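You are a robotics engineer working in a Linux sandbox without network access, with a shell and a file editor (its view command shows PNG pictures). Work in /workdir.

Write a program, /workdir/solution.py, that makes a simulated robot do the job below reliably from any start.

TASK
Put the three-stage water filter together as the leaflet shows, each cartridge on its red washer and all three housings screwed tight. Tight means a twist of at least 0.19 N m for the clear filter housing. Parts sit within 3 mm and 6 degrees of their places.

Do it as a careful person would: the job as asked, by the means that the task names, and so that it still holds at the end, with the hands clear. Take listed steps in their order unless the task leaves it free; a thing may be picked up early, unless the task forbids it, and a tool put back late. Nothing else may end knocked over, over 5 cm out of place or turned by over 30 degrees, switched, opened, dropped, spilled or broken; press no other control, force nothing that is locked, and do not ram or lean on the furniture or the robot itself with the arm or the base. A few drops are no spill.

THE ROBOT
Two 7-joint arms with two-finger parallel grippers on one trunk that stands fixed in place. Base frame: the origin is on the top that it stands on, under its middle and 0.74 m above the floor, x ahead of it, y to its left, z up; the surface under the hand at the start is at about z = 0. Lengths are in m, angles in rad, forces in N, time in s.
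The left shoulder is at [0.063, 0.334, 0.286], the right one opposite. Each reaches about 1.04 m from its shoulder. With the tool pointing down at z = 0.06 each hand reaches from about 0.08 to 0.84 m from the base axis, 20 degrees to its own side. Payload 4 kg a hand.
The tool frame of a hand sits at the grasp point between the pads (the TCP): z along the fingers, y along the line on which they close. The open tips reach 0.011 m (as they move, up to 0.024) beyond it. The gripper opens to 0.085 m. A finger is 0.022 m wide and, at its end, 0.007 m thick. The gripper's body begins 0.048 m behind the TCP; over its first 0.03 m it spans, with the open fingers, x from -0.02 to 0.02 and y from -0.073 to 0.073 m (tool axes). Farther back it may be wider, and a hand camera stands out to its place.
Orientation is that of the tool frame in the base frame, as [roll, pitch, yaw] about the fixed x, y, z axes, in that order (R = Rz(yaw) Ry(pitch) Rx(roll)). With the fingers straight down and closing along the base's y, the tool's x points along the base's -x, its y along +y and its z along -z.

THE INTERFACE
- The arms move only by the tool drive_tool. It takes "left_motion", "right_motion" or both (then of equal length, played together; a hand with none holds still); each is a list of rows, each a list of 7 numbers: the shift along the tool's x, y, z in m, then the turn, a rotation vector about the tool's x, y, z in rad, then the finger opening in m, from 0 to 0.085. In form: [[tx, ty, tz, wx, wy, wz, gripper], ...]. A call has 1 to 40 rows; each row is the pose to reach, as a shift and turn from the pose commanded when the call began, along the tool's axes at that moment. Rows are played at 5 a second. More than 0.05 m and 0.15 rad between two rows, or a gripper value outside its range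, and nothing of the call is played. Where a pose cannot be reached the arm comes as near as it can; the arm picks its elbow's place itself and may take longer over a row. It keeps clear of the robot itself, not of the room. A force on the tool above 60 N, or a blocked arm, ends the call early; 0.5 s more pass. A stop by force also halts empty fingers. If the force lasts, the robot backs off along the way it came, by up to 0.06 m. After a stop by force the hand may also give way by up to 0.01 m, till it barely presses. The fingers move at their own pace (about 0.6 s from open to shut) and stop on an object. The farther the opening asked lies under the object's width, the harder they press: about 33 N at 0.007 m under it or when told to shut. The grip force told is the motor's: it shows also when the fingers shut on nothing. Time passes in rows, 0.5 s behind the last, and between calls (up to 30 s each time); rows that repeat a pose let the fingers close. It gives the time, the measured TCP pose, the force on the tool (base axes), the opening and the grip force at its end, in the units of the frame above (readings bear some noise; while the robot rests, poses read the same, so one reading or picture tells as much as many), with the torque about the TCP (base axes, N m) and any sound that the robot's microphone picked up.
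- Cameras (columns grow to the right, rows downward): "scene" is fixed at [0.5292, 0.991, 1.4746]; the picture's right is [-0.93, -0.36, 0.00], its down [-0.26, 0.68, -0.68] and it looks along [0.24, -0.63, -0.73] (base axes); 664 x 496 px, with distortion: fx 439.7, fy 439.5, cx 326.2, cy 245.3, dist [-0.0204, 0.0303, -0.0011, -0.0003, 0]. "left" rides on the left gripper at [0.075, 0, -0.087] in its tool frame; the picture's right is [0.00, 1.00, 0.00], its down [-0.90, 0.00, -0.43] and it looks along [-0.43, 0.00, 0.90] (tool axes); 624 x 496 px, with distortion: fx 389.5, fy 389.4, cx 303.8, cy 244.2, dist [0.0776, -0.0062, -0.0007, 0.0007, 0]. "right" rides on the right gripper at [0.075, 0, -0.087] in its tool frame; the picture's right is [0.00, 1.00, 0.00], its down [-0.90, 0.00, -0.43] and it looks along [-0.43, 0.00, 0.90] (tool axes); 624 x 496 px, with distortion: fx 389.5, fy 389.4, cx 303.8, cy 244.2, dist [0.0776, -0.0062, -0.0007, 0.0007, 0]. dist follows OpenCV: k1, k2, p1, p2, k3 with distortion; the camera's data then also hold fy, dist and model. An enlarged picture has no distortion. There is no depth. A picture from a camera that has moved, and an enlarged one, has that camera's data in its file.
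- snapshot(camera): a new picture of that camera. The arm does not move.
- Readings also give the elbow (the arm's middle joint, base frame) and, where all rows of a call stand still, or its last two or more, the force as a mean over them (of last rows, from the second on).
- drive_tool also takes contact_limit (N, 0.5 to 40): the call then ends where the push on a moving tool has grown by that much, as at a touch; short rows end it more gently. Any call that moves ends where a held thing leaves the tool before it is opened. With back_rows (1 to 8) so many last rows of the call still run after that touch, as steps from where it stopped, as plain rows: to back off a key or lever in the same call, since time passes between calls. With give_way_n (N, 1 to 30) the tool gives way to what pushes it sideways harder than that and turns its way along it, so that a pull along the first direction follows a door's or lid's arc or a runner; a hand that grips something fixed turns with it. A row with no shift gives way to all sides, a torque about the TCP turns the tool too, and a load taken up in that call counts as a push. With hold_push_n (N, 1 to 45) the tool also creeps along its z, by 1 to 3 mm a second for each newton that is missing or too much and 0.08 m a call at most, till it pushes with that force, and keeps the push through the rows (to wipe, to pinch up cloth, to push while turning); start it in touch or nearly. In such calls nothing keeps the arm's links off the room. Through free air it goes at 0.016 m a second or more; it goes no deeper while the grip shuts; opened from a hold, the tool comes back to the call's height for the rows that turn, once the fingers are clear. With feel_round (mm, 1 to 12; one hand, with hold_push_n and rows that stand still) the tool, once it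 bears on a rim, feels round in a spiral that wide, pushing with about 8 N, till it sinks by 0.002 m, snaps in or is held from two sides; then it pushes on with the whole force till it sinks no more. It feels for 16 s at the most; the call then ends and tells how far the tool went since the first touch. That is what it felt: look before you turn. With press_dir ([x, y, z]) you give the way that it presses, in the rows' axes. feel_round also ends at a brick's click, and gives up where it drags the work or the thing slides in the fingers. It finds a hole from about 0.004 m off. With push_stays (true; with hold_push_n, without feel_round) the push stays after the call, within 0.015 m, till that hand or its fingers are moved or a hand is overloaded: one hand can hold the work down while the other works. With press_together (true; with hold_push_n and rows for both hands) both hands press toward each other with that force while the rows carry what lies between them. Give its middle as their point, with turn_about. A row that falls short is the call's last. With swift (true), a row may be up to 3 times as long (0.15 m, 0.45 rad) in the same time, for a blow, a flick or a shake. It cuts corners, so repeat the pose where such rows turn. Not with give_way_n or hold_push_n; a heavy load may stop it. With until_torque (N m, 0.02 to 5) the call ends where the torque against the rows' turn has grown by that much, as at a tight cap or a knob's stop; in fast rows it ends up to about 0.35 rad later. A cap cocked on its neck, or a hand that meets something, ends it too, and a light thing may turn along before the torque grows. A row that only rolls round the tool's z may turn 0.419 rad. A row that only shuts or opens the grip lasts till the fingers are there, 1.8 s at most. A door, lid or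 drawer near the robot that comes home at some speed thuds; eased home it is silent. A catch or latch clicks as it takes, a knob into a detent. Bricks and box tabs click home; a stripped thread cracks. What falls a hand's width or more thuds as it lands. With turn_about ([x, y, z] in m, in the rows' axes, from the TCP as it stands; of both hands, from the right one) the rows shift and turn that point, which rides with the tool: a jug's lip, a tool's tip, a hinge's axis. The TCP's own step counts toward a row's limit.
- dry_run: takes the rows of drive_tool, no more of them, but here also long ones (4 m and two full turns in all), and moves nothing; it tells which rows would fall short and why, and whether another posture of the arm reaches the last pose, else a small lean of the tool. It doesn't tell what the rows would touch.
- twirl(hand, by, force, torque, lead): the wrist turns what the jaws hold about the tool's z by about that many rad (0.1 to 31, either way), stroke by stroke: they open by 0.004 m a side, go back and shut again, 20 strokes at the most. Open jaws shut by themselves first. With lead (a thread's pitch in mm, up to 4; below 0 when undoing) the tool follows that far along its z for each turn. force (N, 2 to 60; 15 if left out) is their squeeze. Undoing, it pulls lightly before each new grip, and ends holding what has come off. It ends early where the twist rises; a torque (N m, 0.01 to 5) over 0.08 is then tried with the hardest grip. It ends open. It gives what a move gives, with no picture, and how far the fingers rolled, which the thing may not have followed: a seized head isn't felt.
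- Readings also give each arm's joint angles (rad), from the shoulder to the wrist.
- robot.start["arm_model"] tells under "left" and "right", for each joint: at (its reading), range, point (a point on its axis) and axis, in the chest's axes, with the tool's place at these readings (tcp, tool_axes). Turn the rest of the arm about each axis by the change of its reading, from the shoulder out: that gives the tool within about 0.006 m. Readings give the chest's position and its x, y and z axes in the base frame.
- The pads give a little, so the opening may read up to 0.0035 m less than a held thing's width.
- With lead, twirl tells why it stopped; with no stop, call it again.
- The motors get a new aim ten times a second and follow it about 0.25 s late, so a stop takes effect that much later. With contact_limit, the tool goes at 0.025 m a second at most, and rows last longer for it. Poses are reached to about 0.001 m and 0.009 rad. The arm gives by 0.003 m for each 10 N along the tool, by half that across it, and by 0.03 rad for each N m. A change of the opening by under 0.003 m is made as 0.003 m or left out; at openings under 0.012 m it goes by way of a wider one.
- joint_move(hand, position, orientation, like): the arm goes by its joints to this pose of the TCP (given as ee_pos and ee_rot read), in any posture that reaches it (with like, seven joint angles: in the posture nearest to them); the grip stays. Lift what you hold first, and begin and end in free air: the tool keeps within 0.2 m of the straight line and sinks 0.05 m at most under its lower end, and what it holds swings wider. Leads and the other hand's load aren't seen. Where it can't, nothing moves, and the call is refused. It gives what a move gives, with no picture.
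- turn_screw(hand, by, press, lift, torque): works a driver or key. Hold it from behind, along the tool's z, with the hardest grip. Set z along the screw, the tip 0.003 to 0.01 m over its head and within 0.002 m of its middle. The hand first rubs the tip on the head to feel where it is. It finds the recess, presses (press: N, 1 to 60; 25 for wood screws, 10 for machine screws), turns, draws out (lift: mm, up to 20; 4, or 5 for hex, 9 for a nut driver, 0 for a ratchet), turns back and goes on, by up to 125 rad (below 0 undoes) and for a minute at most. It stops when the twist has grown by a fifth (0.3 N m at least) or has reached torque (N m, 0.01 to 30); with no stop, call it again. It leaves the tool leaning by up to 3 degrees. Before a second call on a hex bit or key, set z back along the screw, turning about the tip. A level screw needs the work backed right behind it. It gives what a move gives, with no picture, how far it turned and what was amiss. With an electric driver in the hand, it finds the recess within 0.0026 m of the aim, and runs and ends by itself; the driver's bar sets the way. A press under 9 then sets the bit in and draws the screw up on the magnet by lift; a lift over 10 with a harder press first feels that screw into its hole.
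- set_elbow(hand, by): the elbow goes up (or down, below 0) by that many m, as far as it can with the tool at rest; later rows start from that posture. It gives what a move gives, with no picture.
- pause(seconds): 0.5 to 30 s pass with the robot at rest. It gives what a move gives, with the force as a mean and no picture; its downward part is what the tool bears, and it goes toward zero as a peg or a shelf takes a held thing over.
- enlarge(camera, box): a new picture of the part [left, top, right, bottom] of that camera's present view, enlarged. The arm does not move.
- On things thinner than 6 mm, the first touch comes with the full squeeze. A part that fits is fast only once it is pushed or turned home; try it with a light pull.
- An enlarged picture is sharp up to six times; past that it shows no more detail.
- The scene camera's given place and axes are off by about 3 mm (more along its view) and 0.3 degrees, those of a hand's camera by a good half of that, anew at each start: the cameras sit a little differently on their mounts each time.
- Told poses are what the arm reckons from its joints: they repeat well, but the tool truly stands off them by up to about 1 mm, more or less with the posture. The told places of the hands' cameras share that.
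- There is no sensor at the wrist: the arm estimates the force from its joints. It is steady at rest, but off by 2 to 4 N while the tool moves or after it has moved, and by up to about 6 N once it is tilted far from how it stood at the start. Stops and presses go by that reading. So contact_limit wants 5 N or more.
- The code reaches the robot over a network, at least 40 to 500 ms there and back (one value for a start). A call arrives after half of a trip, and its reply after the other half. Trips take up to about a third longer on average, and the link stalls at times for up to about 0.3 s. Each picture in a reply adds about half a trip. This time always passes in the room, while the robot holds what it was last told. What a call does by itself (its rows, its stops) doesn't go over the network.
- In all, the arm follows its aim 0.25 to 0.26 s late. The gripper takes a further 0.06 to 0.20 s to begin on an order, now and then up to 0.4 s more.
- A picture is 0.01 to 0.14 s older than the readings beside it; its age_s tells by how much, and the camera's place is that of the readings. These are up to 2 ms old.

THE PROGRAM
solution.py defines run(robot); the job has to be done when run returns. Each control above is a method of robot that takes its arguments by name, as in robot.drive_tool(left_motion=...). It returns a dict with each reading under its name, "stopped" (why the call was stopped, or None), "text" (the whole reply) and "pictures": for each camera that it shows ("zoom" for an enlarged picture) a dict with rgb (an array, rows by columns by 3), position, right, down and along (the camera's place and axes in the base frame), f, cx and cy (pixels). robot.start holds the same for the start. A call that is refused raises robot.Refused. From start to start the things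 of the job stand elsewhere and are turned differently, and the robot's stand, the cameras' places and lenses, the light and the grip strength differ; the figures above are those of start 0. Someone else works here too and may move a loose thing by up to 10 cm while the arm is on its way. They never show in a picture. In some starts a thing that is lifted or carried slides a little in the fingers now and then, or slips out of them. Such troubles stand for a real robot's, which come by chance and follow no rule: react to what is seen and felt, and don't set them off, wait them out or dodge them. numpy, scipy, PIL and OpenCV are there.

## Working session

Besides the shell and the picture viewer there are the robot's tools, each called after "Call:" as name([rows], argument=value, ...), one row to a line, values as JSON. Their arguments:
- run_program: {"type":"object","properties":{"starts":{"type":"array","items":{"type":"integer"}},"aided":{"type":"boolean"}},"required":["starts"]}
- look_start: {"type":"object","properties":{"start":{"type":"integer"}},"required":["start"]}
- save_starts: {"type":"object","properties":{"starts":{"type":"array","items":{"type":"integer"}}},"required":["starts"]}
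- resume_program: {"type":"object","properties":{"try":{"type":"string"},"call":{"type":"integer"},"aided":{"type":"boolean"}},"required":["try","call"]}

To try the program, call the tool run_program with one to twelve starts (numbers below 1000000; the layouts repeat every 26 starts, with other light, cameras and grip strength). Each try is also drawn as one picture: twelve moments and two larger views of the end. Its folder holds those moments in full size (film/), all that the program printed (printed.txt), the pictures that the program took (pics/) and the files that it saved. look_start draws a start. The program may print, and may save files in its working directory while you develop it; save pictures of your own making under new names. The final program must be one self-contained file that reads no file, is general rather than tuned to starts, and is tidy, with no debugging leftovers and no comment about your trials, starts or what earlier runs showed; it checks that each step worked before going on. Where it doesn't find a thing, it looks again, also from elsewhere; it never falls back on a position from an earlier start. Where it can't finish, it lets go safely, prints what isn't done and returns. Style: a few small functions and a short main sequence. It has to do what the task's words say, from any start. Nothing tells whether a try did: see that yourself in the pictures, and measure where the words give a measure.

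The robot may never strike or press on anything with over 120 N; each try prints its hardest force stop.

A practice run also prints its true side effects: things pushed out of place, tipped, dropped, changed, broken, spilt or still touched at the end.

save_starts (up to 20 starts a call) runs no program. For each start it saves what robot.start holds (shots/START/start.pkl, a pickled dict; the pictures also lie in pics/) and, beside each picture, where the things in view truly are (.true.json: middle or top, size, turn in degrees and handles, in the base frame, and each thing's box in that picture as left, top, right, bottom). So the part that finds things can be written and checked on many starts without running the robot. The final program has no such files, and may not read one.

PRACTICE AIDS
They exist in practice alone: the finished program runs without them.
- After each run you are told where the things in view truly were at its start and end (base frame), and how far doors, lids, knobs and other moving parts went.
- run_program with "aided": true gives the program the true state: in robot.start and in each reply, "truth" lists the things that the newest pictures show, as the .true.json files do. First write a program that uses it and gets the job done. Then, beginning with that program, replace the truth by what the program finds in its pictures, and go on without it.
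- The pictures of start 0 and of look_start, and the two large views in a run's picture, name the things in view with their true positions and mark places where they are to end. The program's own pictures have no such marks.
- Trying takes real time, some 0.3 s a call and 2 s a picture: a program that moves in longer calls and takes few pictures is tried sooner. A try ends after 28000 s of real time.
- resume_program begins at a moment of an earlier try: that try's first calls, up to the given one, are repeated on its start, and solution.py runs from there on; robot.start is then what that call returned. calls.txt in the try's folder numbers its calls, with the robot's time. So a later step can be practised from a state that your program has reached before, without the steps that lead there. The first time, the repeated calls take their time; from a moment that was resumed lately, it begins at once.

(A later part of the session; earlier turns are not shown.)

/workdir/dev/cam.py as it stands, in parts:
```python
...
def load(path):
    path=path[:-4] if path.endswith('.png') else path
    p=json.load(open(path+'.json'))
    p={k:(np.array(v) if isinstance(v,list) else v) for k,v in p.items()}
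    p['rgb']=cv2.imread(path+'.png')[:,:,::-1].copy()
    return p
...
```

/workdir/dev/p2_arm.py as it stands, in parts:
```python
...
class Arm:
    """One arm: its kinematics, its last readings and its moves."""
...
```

View /workdir/view/m.jpg

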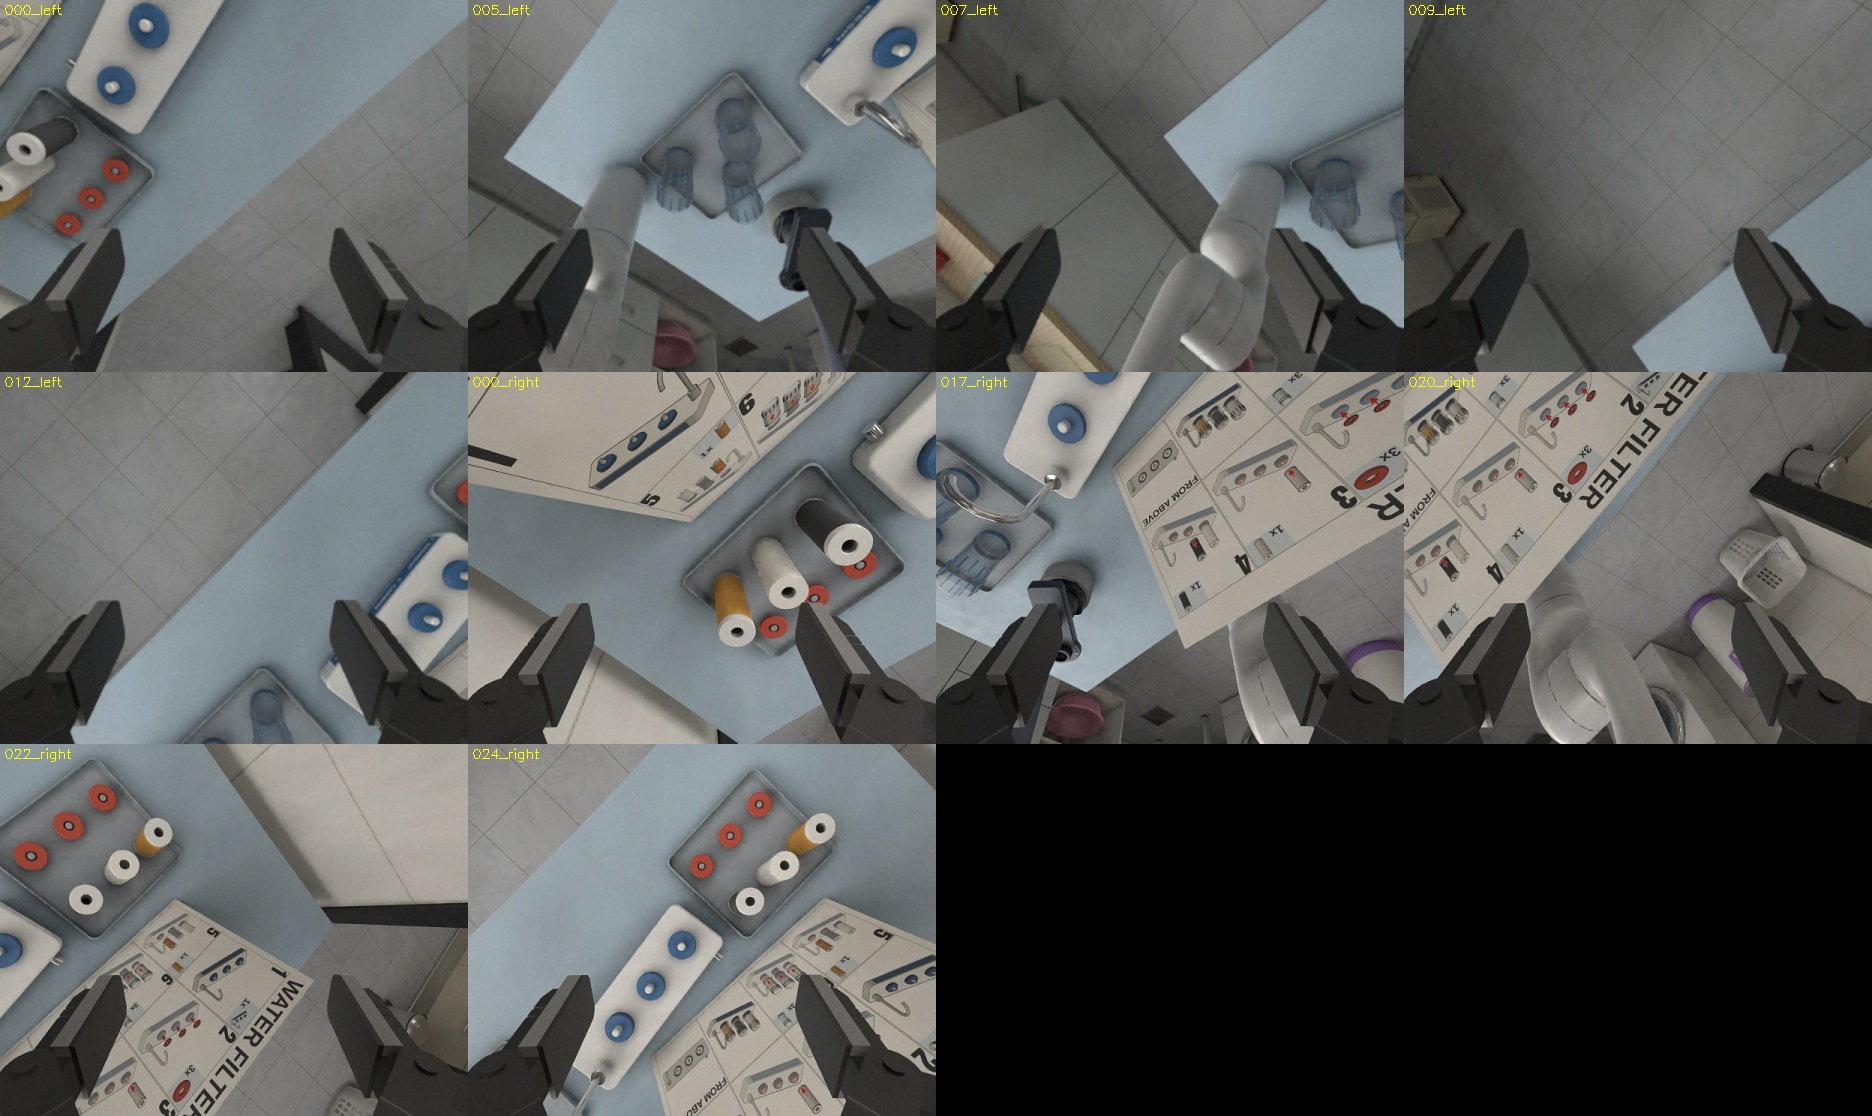

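Call:
run_program(starts=[1,2,3,4,6,7,8,9,10,11,12,13], aided=true)

```text
start 1: the program ran to its end; ended at 36 s after 21 calls; force stops 0; side effects: rack crank was changed; picture: runs/013_start1/film.png
truly, at the start (base frame, m): water filter base middle [0.23, -0.198, 0.106], turned -93.0 degrees; red sealing washer middle [0.132, 0.185, 0.016], turned -90.0 degrees; red sealing washer middle [0.132, 0.045, 0.016], turned -90.0 degrees; white sediment cartridge middle [0.225, 0.115, 0.054], turned -90.0 degrees; black carbon cartridge middle [0.225, 0.045, 0.054], turned -90.0 degrees; orange resin cartridge middle [0.225, 0.185, 0.054], turned -90.0 degrees; clear filter housing middle [0.27, -0.512, 0.065], turned -82.0 degrees; clear filter housing middle [0.19, -0.586, 0.065], turned -82.0 degrees; water filter leaflet middle [0.491, -0.27, 0.133], turned -94.0 degrees; housing tray middle [0.225, -0.518, 0.007], turned -82.0 degrees
truly, at the end (base frame, m): water filter base middle [0.23, -0.198, 0.106], turned -93.0 degrees; red sealing washer middle [0.132, 0.185, 0.016], turned -90.0 degrees; red sealing washer middle [0.132, 0.115, 0.016], turned -90.0 degrees; red sealing washer middle [0.132, 0.045, 0.016], turned -90.0 degrees; white sediment cartridge middle [0.225, 0.115, 0.054], turned -90.0 degrees; black carbon cartridge middle [0.225, 0.045, 0.054], turned -90.0 degrees; orange resin cartridge middle [0.225, 0.185, 0.054], turned -90.0 degrees; clear filter housing middle [0.172, -0.463, 0.065], turned -82.0 degrees; clear filter housing middle [0.27, -0.512, 0.065], turned -82.0 degrees; clear filter housing middle [0.19, -0.586, 0.065], turned -82.0 degrees; rack crank middle [0.321, 0.39, 0.489], turned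 to 18.5 degrees (shut 0.0, open 1080.0); water filter leaflet middle [0.491, -0.27, 0.133], turned -94.0 degrees; cartridge tray middle [0.18, 0.115, 0.01], turned -90.0 degrees
truly, parts that move: rack crank turns from 0 (shut) to 1080 (open) degrees: 0 at the start, 0 to 18.5 on the way, 18.5 at the end
.1206 -0.026  -0.0284] [ 0.473 -0.026 -0.063  1.609  0.344  1.717 -0.504]
None [-0.0002  0.0006  0.0009] [ 0.431 -0.019 -0.024  1.602  0.166  1.21  -0.492]
right [ 1.902 -0.565  1.105  1.766  0.501  1.642  2.311] [ 1.95 -0.21  1.23  1.64  0.11  1.68 -0.73] 1
None [0.0001 0.0004 0.0006] [ 1.792 -0.154  1.154  1.639  0.421  1.939 -0.627]
None [-0.0007 -0.0002 -0.0002] [ 1.824 -0.148  1.187  1.639  0.728  1.496 -0.581]
None [0.0001 0.0002 0.0006] [ 1.908 -0.19   1.215  1.641  0.45   1.267 -0.745]

start 2: the program ran to its end; ended at 33 s after 21 calls; force stops 0; side effects: rack crank was changed; picture: runs/013_start2/film.png
truly, at the start (base frame, m): water filter base middle [0.241, -0.188, 0.106], turned 71.0 degrees; red sealing washer middle [0.164, 0.117, 0.016], turned -93.0 degrees; red sealing washer middle [0.161, 0.047, 0.016], turned -93.0 degrees; white sediment cartridge middle [0.257, 0.113, 0.054], turned -93.0 degrees; orange resin cartridge middle [0.26, 0.183, 0.054], turned -93.0 degrees; clear filter housing middle [0.201, -0.453, 0.065], turned -100.0 degrees; clear filter housing middle [0.279, -0.53, 0.065], turned -100.0 degrees; clear filter housing middle [0.179, -0.575, 0.065], turned -100.0 degrees; water filter leaflet middle [0.483, -0.156, 0.133], turned -96.0 degrees; housing tray middle [0.234, -0.522, 0.007], turned -100.0 degrees; rack crank middle [0.3, 0.39, 0.492], turned to 0.0 degrees (shut 0.0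, open 1080.0); cartridge tray middle [0.212, 0.115, 0.01], turned -93.0 degrees
truly, at the end (base frame, m): water filter base middle [0.241, -0.188, 0.106], turned 71.0 degrees; red sealing washer middle [0.167, 0.187, 0.016], turned -93.0 degrees; red sealing washer middle [0.164, 0.117, 0.016], turned -93.0 degrees; red sealing washer middle [0.161, 0.047, 0.016], turned -93.0 degrees; white sediment cartridge middle [0.257, 0.113, 0.054], turned -93.0 degrees; black carbon cartridge middle [0.254, 0.043, 0.054], turned -93.0 degrees; orange resin cartridge middle [0.26, 0.183, 0.054], turned -93.0 degrees; clear filter housing middle [0.201, -0.453, 0.065], turned -100.0 degrees; clear filter housing middle [0.279, -0.53, 0.065], turned -100.0 degrees; clear filter housing middle [0.179, -0.575, 0.065], turned -100.0 degrees; rack crank middle [0.311, 0.39, 0.491], turned to 9.9 degrees (shut 0.0, open 1080.0); water filter leaflet middle [0.483, -0.156, 0.133], turned -96.0 degrees; cartridge tray middle [0.212, 0.115, 0.01], turned -93.0 degrees
truly, parts that move: rack crank turns from 0 (shut) to 1080 (open) degrees: 0 at the start, 0 to 9.9 on the way, 9.9 at the end
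9  -0.0257 -0.0288] [ 0.487 -0.019 -0.038  1.602  0.337  1.721 -0.492]
None [ 0.0002 -0.0015  0.0028] [ 0.45  -0.024 -0.01   1.606  0.169  1.201 -0.492]
right [ 0.48   0.276  1.073  1.499 -0.243  1.508 -2.55 ] [ 0.48 -0.02  0.    1.62 -0.06  1.67 -0.48] 1
None [0.0006 0.0003 0.0005] [ 0.716 -0.03   0.237  1.618  0.344  1.881 -0.459]
None [ 0.0002 -0.0003  0.0001] [ 0.695 -0.024  0.209  1.616  0.586  1.401 -0.45 ]
None [-0.0007 -0.0002  0.0004] [ 0.684 -0.038  0.202  1.63   0.201  1.189 -0.518]

start 3: the program ran to its end; ended at 30 s after 21 calls; force stops 0; side effects: rack crank was changed; picture: runs/013_start3/film.png
truly, at the start (base frame, m): water filter base middle [0.213, -0.192, 0.106], turned -91.0 degrees; red sealing washer middle [0.175, 0.176, 0.016], turned -90.0 degrees; red sealing washer middle [0.175, 0.106, 0.016], turned -90.0 degrees; clear filter housing middle [0.163, -0.45, 0.065], turned -87.0 degrees; clear filter housing middle [0.256, -0.507, 0.065], turned -87.0 degrees; clear filter housing middle [0.169, -0.574, 0.065], turned -87.0 degrees; housing tray middle [0.211, -0.509, 0.007], turned -87.0 degrees; water filter leaflet middle [0.472, -0.229, 0.133], turned -96.0 degrees; rack crank middle [0.3, 0.39, 0.492], turned to 0.0 degrees (shut 0.0, open 1080.0); cartridge tray middle [0.223, 0.106, 0.01], turned -90.0 degrees
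truly, at the end (base frame, m): water filter base middle [0.213, -0.192, 0.106], turned -91.0 degrees; red sealing washer middle [0.175, 0.176, 0.016], turned -90.0 degrees; red sealing washer middle [0.175, 0.106, 0.016], turned -90.0 degrees; red sealing washer middle [0.175, 0.036, 0.016], turned -90.0 degrees; white sediment cartridge middle [0.268, 0.106, 0.054], turned -90.0 degrees; black carbon cartridge middle [0.268, 0.036, 0.054], turned -90.0 degrees; orange resin cartridge middle [0.268, 0.176, 0.054], turned -90.0 degrees; clear filter housing middle [0.163, -0.45, 0.065], turned -87.0 degrees; clear filter housing middle [0.256, -0.507, 0.065], turned -87.0 degrees; clear filter housing middle [0.169, -0.574, 0.065], turned -87.0 degrees; rack crank middle [0.321, 0.39, 0.489], turned to 18.3 degrees (shut 0.0, open 1080.0); water filter leaflet middle [0.472, -0.229, 0.133], turned -96.0 degrees; cartridge tray middle [0.223, 0.106, 0.01], turned -90.0 degrees
truly, parts that move: rack crank turns from 0 (shut) to 1080 (open) degrees: 0 at the start, 0 to 18.3 on the way, 18.3 at the end
-0.026  -0.0278] [ 0.501 -0.024 -0.031  1.606  0.344  1.719 -0.501]
None [-0.0005 -0.0004  0.0014] [ 0.463 -0.028  0.     1.614  0.173  1.196 -0.499]
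right [-0.494  0.087  0.679  1.613 -0.054  1.459 -1.963] [ 0.48 -0.02  0.    1.62 -0.06  1.67 -0.48] 1
None [-0.0002 -0.0001 -0.0002] [ 0.293 -0.023 -0.169  1.611  0.335  1.873 -0.45 ]
None [ 0.0001  0.0003 -0.001 ] [ 0.297 -0.019 -0.176  1.613  0.574  1.386 -0.44 ]
None [-0.      0.0008  0.0005] [ 0.298 -0.016 -0.178  1.606  0.195  1.203 -0.518]

start 4: the program ran to its end; ended at 31 s after 20 calls; force stops 0; side effects: rack crank was changed; picture: runs/013_start4/film.png
truly, at the start (base frame, m): water filter base middle [0.209, -0.193, 0.106], turned -85.0 degrees; red sealing washer middle [0.133, 0.188, 0.016], turned -89.0 degrees; red sealing washer middle [0.134, 0.118, 0.016], turned -89.0 degrees; red sealing washer middle [0.136, 0.048, 0.016], turned -89.0 degrees; white sediment cartridge middle [0.227, 0.12, 0.054], turned -89.0 degrees; black carbon cartridge middle [0.229, 0.05, 0.054], turned -89.0 degrees; orange resin cartridge middle [0.226, 0.19, 0.054], turned -89.0 degrees; clear filter housing middle [0.195, -0.422, 0.065], turned -92.0 degrees; clear filter housing middle [0.283, -0.488, 0.065], turned -92.0 degrees; clear filter housing middle [0.191, -0.546, 0.065], turned -92.0 degrees; water filter leaflet middle [0.509, -0.15, 0.133], turned -89.0 degrees; housing tray middle [0.238, -0.486, 0.007], turned -92.0 degrees
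truly, at the end (base frame, m): water filter base middle [0.209, -0.193, 0.106], turned -85.0 degrees; red sealing washer middle [0.133, 0.188, 0.016], turned -89.0 degrees; red sealing washer middle [0.134, 0.118, 0.016], turned -89.0 degrees; red sealing washer middle [0.136, 0.048, 0.016], turned -89.0 degrees; white sediment cartridge middle [0.227, 0.12, 0.054], turned -89.0 degrees; black carbon cartridge middle [0.229, 0.05, 0.054], turned -89.0 degrees; orange resin cartridge middle [0.226, 0.19, 0.054], turned -89.0 degrees; clear filter housing middle [0.195, -0.422, 0.065], turned -92.0 degrees; clear filter housing middle [0.283, -0.488, 0.065], turned -92.0 degrees; clear filter housing middle [0.191, -0.546, 0.065], turned -92.0 degrees; rack crank middle [0.311, 0.39, 0.492], turned to 9.7 degrees (shut 0.0, open 1080.0); water filter leaflet middle [0.509, -0.15, 0.133], turned -89.0 degrees; cartridge tray middle [0.182, 0.119, 0.01], turned -89.0 degrees
truly, parts that move: rack crank turns from 0 (shut) to 1080 (open) degrees: 0.1 at the start, 0.1 to 9.7 on the way, 9.7 at the end
05 -0.025  -0.0284] [ 0.513 -0.021 -0.019  1.606  0.344  1.726 -0.494]
None [ 0.0003 -0.0012  0.0018] [ 0.473 -0.024  0.009  1.609  0.176  1.199 -0.501]
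right [-0.044  0.475  0.731  1.162 -0.311  1.609 -2.435] [ 0.48 -0.02  0.    1.62 -0.06  1.67 -0.48] 1
None [0.0003 0.     0.0006] [ 0.431 -0.024 -0.037  1.613  0.339  1.876 -0.45 ]
None [-0.0001  0.0007 -0.0013] [ 0.428 -0.017 -0.052  1.613  0.578  1.395 -0.443]
None [-0.0001  0.0002  0.0009] [ 0.422 -0.028 -0.052  1.62   0.194  1.189 -0.517]

start 6: the program ran to its end; ended at 31 s after 21 calls; force stops 0; side effects: rack crank was changed; picture: runs/013_start6/film.png
truly, at the start (base frame, m): water filter base middle [0.199, -0.177, 0.106], turned -86.0 degrees; red sealing washer middle [0.132, 0.185, 0.016], turned -90.0 degrees; red sealing washer middle [0.132, 0.045, 0.016], turned -90.0 degrees; white sediment cartridge middle [0.225, 0.115, 0.054], turned -90.0 degrees; black carbon cartridge middle [0.225, 0.045, 0.054], turned -90.0 degrees; orange resin cartridge middle [0.225, 0.185, 0.054], turned -90.0 degrees; clear filter housing middle [0.198, -0.465, 0.065], turned -89.0 degrees; clear filter housing middle [0.289, -0.526, 0.065], turned -89.0 degrees; clear filter housing middle [0.2, -0.589, 0.065], turned -89.0 degrees; water filter leaflet middle [0.485, -0.138, 0.133], turned -100.0 degrees; housing tray middle [0.244, -0.526, 0.007], turned -89.0 degrees
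truly, at the end (base frame, m): water filter base middle [0.199, -0.177, 0.106], turned -86.0 degrees; red sealing washer middle [0.132, 0.185, 0.016], turned -90.0 degrees; red sealing washer middle [0.132, 0.115, 0.016], turned -90.0 degrees; red sealing washer middle [0.132, 0.045, 0.016], turned -90.0 degrees; white sediment cartridge middle [0.225, 0.115, 0.054], turned -90.0 degrees; black carbon cartridge middle [0.225, 0.045, 0.054], turned -90.0 degrees; orange resin cartridge middle [0.225, 0.185, 0.054], turned -90.0 degrees; clear filter housing middle [0.198, -0.465, 0.065], turned -89.0 degrees; clear filter housing middle [0.289, -0.526, 0.065], turned -89.0 degrees; clear filter housing middle [0.2, -0.589, 0.065], turned -89.0 degrees; rack crank middle [0.312, 0.39, 0.492], turned to 9.8 degrees (shut 0.0, open 1080.0); water filter leaflet middle [0.485, -0.138, 0.133], turned -100.0 degrees; cartridge tray middle [0.18, 0.115, 0.01], turned -90.0 degrees
truly, parts that move: rack crank turns from 0 (shut) to 1080 (open) degrees: -0 at the start, -0 to 9.8 on the way, 9.8 at the end
-0.026  -0.028 ] [ 0.508 -0.028 -0.024  1.609  0.344  1.716 -0.501]
None [-0.     -0.0002  0.0007] [ 0.466 -0.023  0.007  1.607  0.169  1.204 -0.499]
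right [-0.761  0.084  0.384  1.593 -0.033  1.471 -1.995] [ 0.48 -0.02  0.    1.62 -0.06  1.67 -0.48] 1
None [-0.0004 -0.0002  0.0011] [ 0.061 -0.016 -0.4    1.6    0.339  1.878 -0.449]
None [ 0.0001  0.0012 -0.0008] [ 0.077 -0.009 -0.396  1.6    0.572  1.393 -0.438]
None [-0.0006 -0.0001  0.0005] [ 0.079 -0.019 -0.382  1.609  0.18   1.19  -0.494]

start 7: the program ran to its end; ended at 31 s after 21 calls; force stops 0; side effects: none; picture: runs/013_start7/film.png
truly, at the start (base frame, m): water filter base middle [0.202, 0.197, 0.106], turned -87.0 degrees; red sealing washer middle [0.191, 0.573, 0.016], turned -96.0 degrees; red sealing washer middle [0.184, 0.504, 0.016], turned -96.0 degrees; red sealing washer middle [0.177, 0.434, 0.016], turned -96.0 degrees; white sediment cartridge middle [0.276, 0.494, 0.054], turned -96.0 degrees; black carbon cartridge middle [0.269, 0.425, 0.054], turned -96.0 degrees; orange resin cartridge middle [0.283, 0.564, 0.054], turned -96.0 degrees; clear filter housing middle [0.17, -0.053, 0.065], turned -97.0 degrees; clear filter housing middle [0.252, -0.125, 0.065], turned -97.0 degrees; clear filter housing middle [0.155, -0.176, 0.065], turned -97.0 degrees; water filter leaflet middle [0.524, 0.213, 0.133], turned -94.0 degrees; housing tray middle [0.207, -0.12, 0.007], turned -97.0 degrees; cartridge tray middle [0.231, 0.499, 0.01], turned -96.0 degrees
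truly, at the end (base frame, m): water filter base middle [0.202, 0.197, 0.106], turned -87.0 degrees; red sealing washer middle [0.177, 0.434, 0.016], turned -96.0 degrees; white sediment cartridge middle [0.276, 0.494, 0.054], turned -96.0 degrees; black carbon cartridge middle [0.269, 0.425, 0.054], turned -96.0 degrees; orange resin cartridge middle [0.283, 0.564, 0.054], turned -96.0 degrees; clear filter housing middle [0.17, -0.053, 0.065], turned -97.0 degrees; clear filter housing middle [0.252, -0.125, 0.065], turned -97.0 degrees; clear filter housing middle [0.155, -0.176, 0.065], turned -97.0 degrees; water filter leaflet middle [0.524, 0.213, 0.133], turned -94.0 degrees; housing tray middle [0.207, -0.12, 0.007], turned -97.0 degrees
005  0.0003 -0.0002] [ 0.583 -0.021  0.103  1.613  0.579  1.396 -0.445]
None [-0.0008  0.0009 -0.0005] [ 0.578 -0.028  0.093  1.621  0.204  1.196 -0.522]
left [-0.995  0.084  0.293  1.59  -0.024  1.471 -1.852] [ 0.48 -0.02  0.    1.62 -0.06  1.67 -0.48] 1
None [0.0006 0.0003 0.0007] [ 0.436 -0.023 -0.028  1.609  0.337  1.88  -0.445]
None [-0.0003 -0.0012 -0.0002] [ 0.436 -0.017 -0.049  1.614  0.585  1.396 -0.445]
None [-0.0001 -0.0008  0.0007] [ 0.428 -0.024 -0.045  1.613  0.188  1.196 -0.511]

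start 8: the program ran to its end; ended at 29 s after 20 calls; force stops 0; side effects: rack crank was changed; picture: runs/013_start8/film.png
truly, at the start (base frame, m): water filter base middle [0.224, -0.199, 0.106], turned -97.0 degrees; red sealing washer middle [0.132, 0.045, 0.016], turned -90.0 degrees; white sediment cartridge middle [0.225, 0.115, 0.054], turned -90.0 degrees; black carbon cartridge middle [0.225, 0.045, 0.054], turned -90.0 degrees; orange resin cartridge middle [0.225, 0.185, 0.054], turned -90.0 degrees; clear filter housing middle [0.191, -0.453, 0.065], turned -102.0 degrees; clear filter housing middle [0.266, -0.532, 0.065], turned -102.0 degrees; clear filter housing middle [0.165, -0.574, 0.065], turned -102.0 degrees; water filter leaflet middle [0.491, -0.18, 0.133], turned -97.0 degrees; housing tray middle [0.222, -0.523, 0.007], turned -102.0 degrees
truly, at the end (base frame, m): water filter base middle [0.224, -0.199, 0.106], turned -97.0 degrees; red sealing washer middle [0.132, 0.185, 0.016], turned -90.0 degrees; red sealing washer middle [0.132, 0.115, 0.016], turned -90.0 degrees; red sealing washer middle [0.132, 0.045, 0.016], turned -90.0 degrees; white sediment cartridge middle [0.225, 0.115, 0.054], turned -90.0 degrees; black carbon cartridge middle [0.225, 0.045, 0.054], turned -90.0 degrees; orange resin cartridge middle [0.225, 0.185, 0.054], turned -90.0 degrees; clear filter housing middle [0.191, -0.453, 0.065], turned -102.0 degrees; clear filter housing middle [0.266, -0.532, 0.065], turned -102.0 degrees; clear filter housing middle [0.165, -0.574, 0.065], turned -102.0 degrees; rack crank middle [0.322, 0.39, 0.489], turned to 18.8 degrees (shut 0.0, open 1080.0); water filter leaflet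 middle [0.491, -0.18, 0.133], turned -97.0 degrees; cartridge tray middle [0.18, 0.115, 0.01], turned -90.0 degrees
truly, parts that move: rack crank turns from 0 (shut) to 1080 (open) degrees: -0 at the start, -0 to 18.8 on the way, 18.8 at the end
08 -0.0263 -0.0288] [ 0.55  -0.028  0.012  1.613  0.342  1.717 -0.506]
None [-0.0001 -0.0009  0.0007] [ 0.508 -0.023  0.044  1.606  0.173  1.206 -0.496]
right [ 0.136  0.389  0.794  1.351 -0.274  1.511 -2.505] [ 0.48 -0.02  0.    1.62 -0.06  1.67 -0.48] 1
None [0.0012 0.0001 0.0002] [ 0.515 -0.028  0.049  1.613  0.335  1.873 -0.447]
None [-0.0006  0.0012 -0.0006] [ 0.51  -0.019  0.024  1.614  0.583  1.4   -0.447]
None [ 0.0004 -0.0009 -0.0005] [ 0.501 -0.024  0.023  1.618  0.199  1.196 -0.52 ]

start 9: the program ran to its end; ended at 35 s after 20 calls; force stops 0; side effects: rack crank was changed; picture: runs/013_start9/film.png
truly, at the start (base frame, m): water filter base middle [0.241, -0.194, 0.106], turned -105.0 degrees; red sealing washer middle [0.175, 0.187, 0.016], turned -90.0 degrees; red sealing washer middle [0.176, 0.117, 0.016], turned -90.0 degrees; red sealing washer middle [0.176, 0.047, 0.016], turned -90.0 degrees; white sediment cartridge middle [0.269, 0.118, 0.054], turned -90.0 degrees; orange resin cartridge middle [0.268, 0.188, 0.054], turned -90.0 degrees; clear filter housing middle [0.156, -0.447, 0.065], turned -93.0 degrees; clear filter housing middle [0.243, -0.513, 0.065], turned -93.0 degrees; clear filter housing middle [0.15, -0.571, 0.065], turned -93.0 degrees; water filter leaflet middle [0.512, -0.307, 0.133], turned -94.0 degrees; cartridge tray middle [0.224, 0.118, 0.01], turned -90.0 degrees; housing tray middle [0.198, -0.511, 0.007], turned -93.0 degrees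; rack crank middle [0.3, 0.39, 0.492], turned to 0.0 degrees (shut 0.0, open 1080.0)
truly, at the end (base frame, m): water filter base middle [0.241, -0.194, 0.106], turned -105.0 degrees; red sealing washer middle [0.175, 0.187, 0.016], turned -90.0 degrees; red sealing washer middle [0.176, 0.117, 0.016], turned -90.0 degrees; red sealing washer middle [0.176, 0.047, 0.016], turned -90.0 degrees; white sediment cartridge middle [0.269, 0.118, 0.054], turned -90.0 degrees; black carbon cartridge middle [0.269, 0.048, 0.054], turned -90.0 degrees; orange resin cartridge middle [0.268, 0.188, 0.054], turned -90.0 degrees; clear filter housing middle [0.156, -0.447, 0.065], turned -93.0 degrees; clear filter housing middle [0.243, -0.513, 0.065], turned -93.0 degrees; clear filter housing middle [0.15, -0.571, 0.065], turned -93.0 degrees; rack crank middle [0.32, 0.39, 0.489], turned to 17.3 degrees (shut 0.0, open 1080.0); water filter leaflet middle [0.512, -0.307, 0.133], turned -94.0 degrees; cartridge tray middle [0.224, 0.118, 0.01], turned -90.0 degrees
truly, parts that move: rack crank turns from 0 (shut) to 1080 (open) degrees: 0 at the start, 0 to 17.3 on the way, 17.3 at the end
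33 -0.0259 -0.029 ] [ 0.452 -0.03  -0.084  1.613  0.34   1.719 -0.497]
None [ 0.0002 -0.0007  0.0002] [ 0.412 -0.017 -0.047  1.602  0.168  1.208 -0.496]
right [ 2.101 -0.677  1.318  1.574  0.661  1.723  2.409] [ 1.95 -0.21  1.23  1.64  0.11  1.68 -0.73] 1
None [-0.0008  0.0003  0.0003] [ 1.798 -0.147  1.169  1.639  0.415  1.941 -0.623]
None [-0.001   0.0001 -0.0003] [ 1.822 -0.155  1.171  1.646  0.74   1.497 -0.586]
None [0.0004 0.0008 0.0007] [ 1.901 -0.182  1.22   1.637  0.433  1.262 -0.73 ]

start 10: the program ran to its end; ended at 33 s after 21 calls; force stops 0; side effects: rack crank was changed; picture: runs/013_start10/film.png
truly, at the start (base frame, m): water filter base middle [0.19, -0.19, 0.106], turned -90.0 degrees; red sealing washer middle [0.154, 0.172, 0.016], turned -91.0 degrees; red sealing washer middle [0.153, 0.102, 0.016], turned -91.0 degrees; red sealing washer middle [0.151, 0.032, 0.016], turned -91.0 degrees; white sediment cartridge middle [0.245, 0.1, 0.054], turned -91.0 degrees; black carbon cartridge middle [0.244, 0.03, 0.054], turned -91.0 degrees; orange resin cartridge middle [0.247, 0.17, 0.054], turned -91.0 degrees; clear filter housing middle [0.203, -0.452, 0.065], turned -109.0 degrees; clear filter housing middle [0.268, -0.54, 0.065], turned -109.0 degrees; clear filter housing middle [0.163, -0.57, 0.065], turned -109.0 degrees; water filter leaflet middle [0.518, -0.193, 0.133], turned -82.0 degrees; housing tray middle [0.226, -0.525, 0.007], turned -109.0 degrees; rack crank middle [0.3, 0.39, 0.492], turned to 0.0 degrees (shut 0.0, open 1080.0)
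truly, at the end (base frame, m): water filter base middle [0.19, -0.19, 0.106], turned -90.0 degrees; red sealing washer middle [0.154, 0.172, 0.016], turned -91.0 degrees; red sealing washer middle [0.153, 0.102, 0.016], turned -91.0 degrees; red sealing washer middle [0.151, 0.032, 0.016], turned -91.0 degrees; white sediment cartridge middle [0.245, 0.1, 0.054], turned -91.0 degrees; black carbon cartridge middle [0.244, 0.03, 0.054], turned -91.0 degrees; orange resin cartridge middle [0.247, 0.17, 0.054], turned -91.0 degrees; clear filter housing middle [0.203, -0.452, 0.065], turned -109.0 degrees; clear filter housing middle [0.268, -0.54, 0.065], turned -109.0 degrees; clear filter housing middle [0.163, -0.57, 0.065], turned -109.0 degrees; rack crank middle [0.312, 0.39, 0.491], turned to 10.3 degrees (shut 0.0, open 1080.0); water filter leaflet middle [0.518, -0.193, 0.133], turned -82.0 degrees; cartridge tray middle [0.2, 0.101, 0.01], turned -91.0 degrees
truly, parts that move: rack crank turns from 0 (shut) to 1080 (open) degrees: 0 at the start, 0 to 10.3 on the way, 10.3 at the end
-0.0257 -0.0281] [ 0.494 -0.023 -0.037  1.604  0.342  1.719 -0.487]
None [ 0.0002 -0.0004  0.0008] [ 0.459 -0.021 -0.01   1.606  0.183  1.204 -0.517]
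right [ 0.471  0.25   0.948  1.492 -0.204  1.499 -2.662] [ 0.48 -0.02  0.    1.62 -0.06  1.67 -0.48] 1
None [ 0.0003  0.0006 -0.0002] [ 0.674 -0.031  0.199  1.618  0.337  1.878 -0.461]
None [ 0.0002  0.0004 -0.0004] [ 0.654 -0.024  0.173  1.618  0.581  1.398 -0.447]
None [-0.0006  0.0007 -0.0011] [ 0.648 -0.028  0.161  1.623  0.206  1.197 -0.522]

start 11: the program ran to its end; ended at 30 s after 22 calls; force stops 0; side effects: rack crank was changed; picture: runs/013_start11/film.png
truly, at the start (base frame, m): water filter base middle [0.208, -0.195, 0.106], turned -83.0 degrees; red sealing washer middle [0.174, 0.174, 0.016], turned -91.0 degrees; red sealing washer middle [0.173, 0.104, 0.016], turned -91.0 degrees; red sealing washer middle [0.172, 0.034, 0.016], turned -91.0 degrees; white sediment cartridge middle [0.266, 0.103, 0.054], turned -91.0 degrees; black carbon cartridge middle [0.265, 0.033, 0.054], turned -91.0 degrees; orange resin cartridge middle [0.267, 0.173, 0.054], turned -91.0 degrees; clear filter housing middle [0.135, -0.433, 0.065], turned -90.0 degrees; clear filter housing middle [0.225, -0.495, 0.065], turned -90.0 degrees; clear filter housing middle [0.135, -0.557, 0.065], turned -90.0 degrees; water filter leaflet middle [0.459, -0.259, 0.133], turned -106.0 degrees; housing tray middle [0.18, -0.495, 0.007], turned -90.0 degrees
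truly, at the end (base frame, m): water filter base middle [0.208, -0.195, 0.106], turned -83.0 degrees; red sealing washer middle [0.174, 0.174, 0.016], turned -91.0 degrees; red sealing washer middle [0.173, 0.104, 0.016], turned -91.0 degrees; red sealing washer middle [0.172, 0.034, 0.016], turned -91.0 degrees; white sediment cartridge middle [0.266, 0.103, 0.054], turned -91.0 degrees; black carbon cartridge middle [0.265, 0.033, 0.054], turned -91.0 degrees; orange resin cartridge middle [0.267, 0.173, 0.054], turned -91.0 degrees; clear filter housing middle [0.135, -0.433, 0.065], turned -90.0 degrees; clear filter housing middle [0.225, -0.495, 0.065], turned -90.0 degrees; clear filter housing middle [0.135, -0.557, 0.065], turned -90.0 degrees; rack crank middle [0.321, 0.39, 0.489], turned to 18.1 degrees (shut 0.0, open 1080.0); water filter leaflet middle [0.459, -0.259, 0.133], turned -106.0 degrees; cartridge tray middle [0.221, 0.103, 0.01], turned -91.0 degrees
truly, parts that move: rack crank turns from 0 (shut) to 1080 (open) degrees: 0 at the start, 0 to 18.1 on the way, 18.1 at the end
-0.0257 -0.0288] [ 0.489 -0.023 -0.044  1.607  0.339  1.726 -0.497]
None [-0.0004  0.0005  0.0008] [ 0.449 -0.023 -0.009  1.607  0.168  1.204 -0.494]
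right [-0.653  0.084  0.51   1.607 -0.04   1.459 -1.976] [ 0.48 -0.02  0.    1.62 -0.06  1.67 -0.48] 1
None [ 0.0008 -0.0002  0.0009] [ 0.157 -0.017 -0.3    1.602  0.335  1.874 -0.443]
None [-0.0007  0.0006 -0.001 ] [ 0.169 -0.014 -0.304  1.607  0.574  1.391 -0.435]
None [ 0.0006  0.0003 -0.    ] [ 0.171 -0.017 -0.297  1.609  0.188  1.19  -0.517]

start 12: the program ran to its end; ended at 33 s after 20 calls; force stops 0; side effects: none; picture: runs/013_start12/film.png
truly, at the start (base frame, m): water filter base middle [0.372, -0.018, 0.106], turned 90.0 degrees; red sealing washer middle [0.468, -0.385, 0.016], turned 90.0 degrees; red sealing washer middle [0.468, -0.315, 0.016], turned 90.0 degrees; red sealing washer middle [0.468, -0.245, 0.016], turned 90.0 degrees; white sediment cartridge middle [0.375, -0.315, 0.054], turned 90.0 degrees; black carbon cartridge middle [0.375, -0.245, 0.054], turned 90.0 degrees; orange resin cartridge middle [0.375, -0.385, 0.054], turned 90.0 degrees; clear filter housing middle [0.465, 0.233, 0.065], turned 90.0 degrees; clear filter housing middle [0.375, 0.295, 0.065], turned 90.0 degrees; clear filter housing middle [0.465, 0.357, 0.065], turned 90.0 degrees; rack crank middle [0.3, -0.59, 0.492], turned to 0.0 degrees (shut 0.0, open 1080.0); cartridge tray middle [0.42, -0.315, 0.01], turned 90.0 degrees; housing tray middle [0.42, 0.295, 0.007], turned 90.0 degrees; water filter leaflet middle [0.177, 0.018, 0.133], turned 93.0 degrees
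truly, at the end (base frame, m): water filter base middle [0.372, -0.018, 0.106], turned 90.0 degrees; red sealing washer middle [0.468, -0.385, 0.016], turned 90.0 degrees; red sealing washer middle [0.468, -0.315, 0.016], turned 90.0 degrees; red sealing washer middle [0.468, -0.245, 0.016], turned 90.0 degrees; white sediment cartridge middle [0.375, -0.315, 0.054], turned 90.0 degrees; black carbon cartridge middle [0.375, -0.245, 0.054], turned 90.0 degrees; orange resin cartridge middle [0.375, -0.385, 0.054], turned 90.0 degrees; clear filter housing middle [0.465, 0.233, 0.065], turned 90.0 degrees; clear filter housing middle [0.375, 0.295, 0.065], turned 90.0 degrees; clear filter housing middle [0.465, 0.357, 0.065], turned 90.0 degrees; water filter leaflet middle [0.177, 0.018, 0.133], turned 93.0 degrees; housing tray middle [0.42, 0.295, 0.007], turned 90.0 degrees; rack crank middle [0.3, -0.59, 0.492], turned to 0.0 degrees (shut 0.0, open 1080.0); cartridge tray middle [0.42, -0.315, 0.01], turned 90.0 degrees
truly, parts that move: rack crank turns from 0 (shut) to 1080 (open) degrees: 0 at the start, 0 to 0 on the way, 0 at the end
-0.0004 -0.    ] [ 0.417 -0.016 -0.059  1.607  0.578  1.4   -0.44 ]
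None [-0.0004 -0.0004 -0.0007] [ 0.414 -0.026 -0.063  1.621  0.195  1.19  -0.517]
right [ 1.97  -0.653  1.278  1.623  0.625  1.705  2.466] [ 1.95 -0.21  1.23  1.64  0.11  1.68 -0.73] 1
None [-0.0001  0.0006  0.0014] [ 1.791 -0.138  1.176  1.632  0.41   1.939 -0.604]
None [ 0.0002  0.0001 -0.0001] [ 1.819 -0.147  1.178  1.642  0.733  1.492 -0.579]
None [-0.0006  0.0008  0.0002] [ 1.913 -0.188  1.218  1.641  0.447  1.269 -0.742]

start 13: the program ran to its end; ended at 34 s after 20 calls; force stops 0; side effects: rack crank was changed; picture: runs/013_start13/film.png
truly, at the start (base frame, m): water filter base middle [0.204, -0.183, 0.106], turned -87.0 degrees; red sealing washer middle [0.132, 0.185, 0.016], turned -90.0 degrees; red sealing washer middle [0.132, 0.115, 0.016], turned -90.0 degrees; red sealing washer middle [0.132, 0.045, 0.016], turned -90.0 degrees; white sediment cartridge middle [0.225, 0.115, 0.054], turned -90.0 degrees; black carbon cartridge middle [0.225, 0.045, 0.054], turned -90.0 degrees; orange resin cartridge middle [0.225, 0.185, 0.054], turned -90.0 degrees; clear filter housing middle [0.252, -0.503, 0.065], turned -86.0 degrees; water filter leaflet middle [0.514, -0.088, 0.133], turned -81.0 degrees; housing tray middle [0.207, -0.506, 0.007], turned -86.0 degrees
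truly, at the end (base frame, m): water filter base middle [0.204, -0.183, 0.106], turned -87.0 degrees; red sealing washer middle [0.132, 0.185, 0.016], turned -90.0 degrees; red sealing washer middle [0.132, 0.115, 0.016], turned -90.0 degrees; red sealing washer middle [0.132, 0.045, 0.016], turned -90.0 degrees; white sediment cartridge middle [0.225, 0.115, 0.054], turned -90.0 degrees; black carbon cartridge middle [0.225, 0.045, 0.054], turned -90.0 degrees; orange resin cartridge middle [0.225, 0.185, 0.054], turned -90.0 degrees; clear filter housing middle [0.158, -0.447, 0.065], turned -86.0 degrees; clear filter housing middle [0.252, -0.503, 0.065], turned -86.0 degrees; clear filter housing middle [0.167, -0.571, 0.065], turned -86.0 degrees; water filter leaflet middle [0.514, -0.088, 0.133], turned -81.0 degrees; cartridge tray middle [0.18, 0.115, 0.01], turned -90.0 degrees
truly, parts that move: rack crank turns from 0 (shut) to 1080 (open) degrees: 0 at the start, 0 to 16.7 on the way, 16.7 at the end
08 -0.0253 -0.0288] [ 0.461 -0.024 -0.075  1.609  0.346  1.721 -0.51 ]
None [-0.0004 -0.0015  0.002 ] [ 0.421 -0.019 -0.037  1.599  0.161  1.211 -0.492]
right [ 0.34   0.201  0.901  1.531 -0.157  1.485 -2.578] [ 0.48 -0.02  0.    1.61 -0.06  1.68 -0.48] 1
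None [0.0005 0.     0.0005] [ 0.67  -0.033  0.195  1.618  0.34   1.878 -0.457]
None [-0.      0.0003 -0.0005] [ 0.653 -0.024  0.169  1.616  0.581  1.4   -0.442]
None [ 0.0005  0.0003 -0.0004] [ 0.644 -0.026  0.161  1.618  0.204  1.201 -0.527]
```

View /workdir/runs/013_start8/film.png

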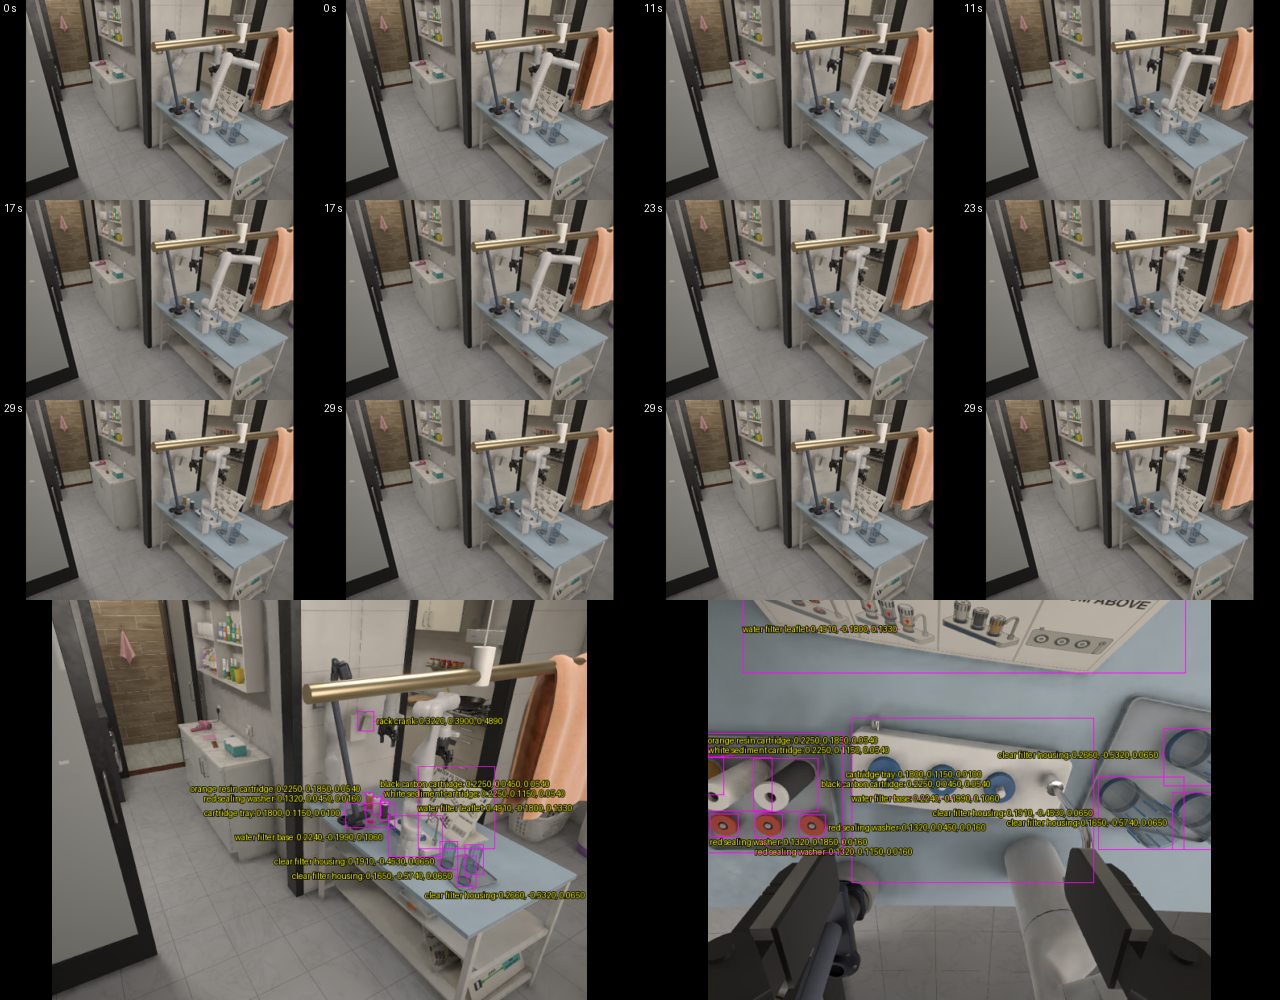

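```bash
cd /workdir; cat runs/013_start8/printed.txt | head -5; cat > dev/t1.py <<'E'
import pickle,numpy as np,sys
sys.path.insert(0,'dev')
exec(open('dev/p1_geo.py').read()+open('dev/p2_arm.py').read())
np.set_printoptions(precision=2,suppress=True,linewidth=200)
class R: pass
for s in range(26):
    r=R();r.start=pickle.load(open(f'shots/{s}/start.pkl','rb'))
    a=[Arm(r,k) for k in('left','right')]
    print(s,a[0].p,a[1].p,np.array(r.start['left_elbow']),np.array(r.start['right_elbow']))
print(a[0].lengths,a[0].low,a[0].high)
E
python3 dev/t1.py
```

```text
left [ 6.960e-01  5.220e-01 -5.000e-03  9.700e-01  2.000e-03  1.649e+00
  2.440e+00] [ 0.48 -0.02  0.    1.62 -0.06  1.67 -0.48] 1
None [-0.005  -0.0242 -0.0115] [ 0.572  0.012  0.017  1.628  0.318  1.883 -0.501]
stopped in row 4 (left hand): the arm was blocked (hand on something outside); the commanded pose is now the measured one [-0.1208 -0.0263 -0.0288] [ 0.55  -0.028  0.012  1.613  0.342  1.717 -0.506]
None [-0.0001 -0.0009  0.0007] [ 0.508 -0.023  0.044  1.606  0.173  1.206 -0.496]
0 [ 0.46 -0.02  0.37] [ 0.47 -0.41  0.27] [0.24 0.2  0.64] [ 0.23 -0.23  0.66]
1 [0.54 0.02 0.3 ] [ 0.35 -0.3   0.35] [0.3  0.22 0.61] [ 0.14 -0.54  0.64]
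2 [0.54 0.09 0.3 ] [ 0.43 -0.45  0.3 ] [0.27 0.26 0.64] [ 0.19 -0.28  0.68]
3 [0.46 0.03 0.37] [ 0.22 -0.64  0.33] [0.22 0.24 0.66] [ 0.1  -0.36  0.7 ]
4 [0.46 0.04 0.37] [ 0.5  -0.54  0.3 ] [0.22 0.24 0.67] [ 0.26 -0.34  0.65]
5 [0.06 0.68 0.32] [0.37 0.03 0.37] [0.06 0.37 0.7 ] [ 0.17 -0.21  0.67]
6 [ 0.46 -0.    0.37] [ 0.22 -0.64  0.36] [0.24 0.22 0.65] [ 0.08 -0.36  0.71]
7 [0.17 0.66 0.36] [0.38 0.03 0.3 ] [0.07 0.36 0.7 ] [ 0.17 -0.2   0.67]
8 [ 0.46 -0.01  0.37] [ 0.48 -0.5   0.28] [0.22 0.2  0.65] [ 0.24 -0.31  0.67]
9 [0.54 0.09 0.27] [ 0.43 -0.34  0.31] [0.28 0.27 0.64] [ 0.21 -0.56  0.6 ]
10 [0.46 0.04 0.37] [ 0.44 -0.43  0.3 ] [0.22 0.25 0.67] [ 0.18 -0.28  0.69]
11 [ 0.54 -0.01  0.29] [ 0.22 -0.64  0.32] [0.3  0.19 0.6 ] [ 0.09 -0.36  0.7 ]
12 [0.54 0.05 0.3 ] [ 0.41 -0.36  0.31] [0.3  0.25 0.62] [ 0.17 -0.57  0.61]
13 [0.46 0.06 0.37] [ 0.41 -0.47  0.34] [0.22 0.27 0.67] [ 0.15 -0.31  0.7 ]
14 [ 0.46 -0.03  0.37] [ 0.53 -0.42  0.27] [0.23 0.18 0.64] [ 0.27 -0.25  0.64]
15 [0.46 0.03 0.37] [ 0.21 -0.64  0.35] [0.22 0.24 0.66] [ 0.09 -0.35  0.7 ]
16 [0.46 0.02 0.37] [ 0.35 -0.3   0.35] [0.23 0.23 0.66] [ 0.15 -0.53  0.64]
17 [0.46 0.04 0.37] [ 0.35 -0.29  0.35] [0.22 0.24 0.67] [ 0.15 -0.53  0.65]
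18 [0.17 0.66 0.34] [0.45 0.09 0.27] [0.08 0.37 0.71] [ 0.24 -0.14  0.62]
19 [0.17 0.66 0.34] [0.37 0.04 0.27] [0.08 0.37 0.71] [ 0.18 -0.19  0.66]
20 [0.46 0.01 0.37] [ 0.22 -0.64  0.36] [0.22 0.21 0.66] [ 0.1  -0.35  0.7 ]
21 [0.06 0.68 0.29] [0.37 0.05 0.26] [0.07 0.38 0.7 ] [ 0.18 -0.19  0.66]
22 [0.54 0.03 0.29] [ 0.44 -0.32  0.26] [0.26 0.18 0.62] [ 0.23 -0.56  0.6 ]
23 [0.46 0.02 0.37] [ 0.46 -0.51  0.26] [0.22 0.21 0.66] [ 0.23 -0.33  0.67]
24 [0.46 0.01 0.36] [ 0.42 -0.46  0.3 ] [0.22 0.21 0.66] [ 0.18 -0.28  0.69]
25 [0.46 0.02 0.37] [ 0.44 -0.45  0.35] [0.22 0.22 0.66] [ 0.2  -0.26  0.68]
[0.42 0.31 0.31] [-3.05 -2.2  -3.05  0.03 -3.05 -2.04 -3.05] [3.05 2.2  3.05 2.53 3.05 2.04 3.05]
```

```bash
cd /workdir; cat > dev/layouts.py <<'E'
import pickle,json,glob,numpy as np
out={}
for s in range(26):
    T=[]
    for f in glob.glob(f'shots/{s}/**/*.true.json',recursive=True):
        j=json.load(open(f)); T+= j if isinstance(j,list) else j.get('things',j)
    for f in glob.glob(f'runs/01[23]_start{s}/survey.pkl'):
        for p in pickle.load(open(f,'rb')): T+=p['truth']
    U=[]
    for t in T:
        if not any(u['name']==t['name'] and np.linalg.norm(np.subtract(u['centre'],t['centre']))<0.03 for u in U):U.append(t)
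    out[s]=U
    n=lambda k:sum(k in u['name'] for u in U)
    print(s,n('base'),n('washer'),n(' cartridge'),n('filter housing'),n('leaflet'),n('cartridge tray'),n('housing tray'),end=' | ')
pickle.dump(out,open('dev/layouts.pkl','wb'))
print(out[0][0],out[0][1])
E
python3 dev/layouts.py
```

```text
0 1 3 3 3 1 1 1 | 1 1 3 3 3 1 1 1 | 2 1 3 3 3 1 1 1 | 3 1 3 3 3 1 1 1 | 4 1 3 3 3 1 1 1 | 5 1 3 3 3 1 1 1 | 6 1 3 3 3 1 1 1 | 7 1 3 3 3 1 1 1 | 8 1 3 3 3 1 1 1 | 9 1 3 3 3 1 1 1 | 10 1 3 3 3 1 1 1 | 11 1 3 3 3 1 1 1 | 12 1 3 3 3 1 1 1 | 13 1 3 3 3 1 1 1 | 14 1 3 3 3 1 0 1 | 15 1 2 3 3 1 0 1 | 16 1 3 3 3 1 0 1 | 17 1 2 3 3 1 0 1 | 18 1 3 3 3 1 1 1 | 19 1 3 3 3 1 1 1 | 20 1 2 2 3 1 0 1 | 21 1 3 3 3 1 1 1 | 22 1 3 3 3 1 0 1 | 23 1 2 3 3 1 0 1 | 24 1 1 3 3 1 0 1 | 25 1 3 3 2 1 1 1 | {'name': 'water filter base', 'centre': [0.348, -0.102, 0.106], 'size': [0.32, 0.11, 0.211], 'yaw': 143.0, 'tilt': 0, 'foot_top_z': [0.0, 0.211], 'box': [433, 283, 512, 357]} {'name': 'red sealing washer', 'centre': [0.671, -0.3, 0.016], 'size': [0.04, 0.038, 0.005], 'yaw': 136.0, 'tilt': 0, 'foot_top_z': [0.013, 0.018], 'box': [397, 257, 407, 265]}
```

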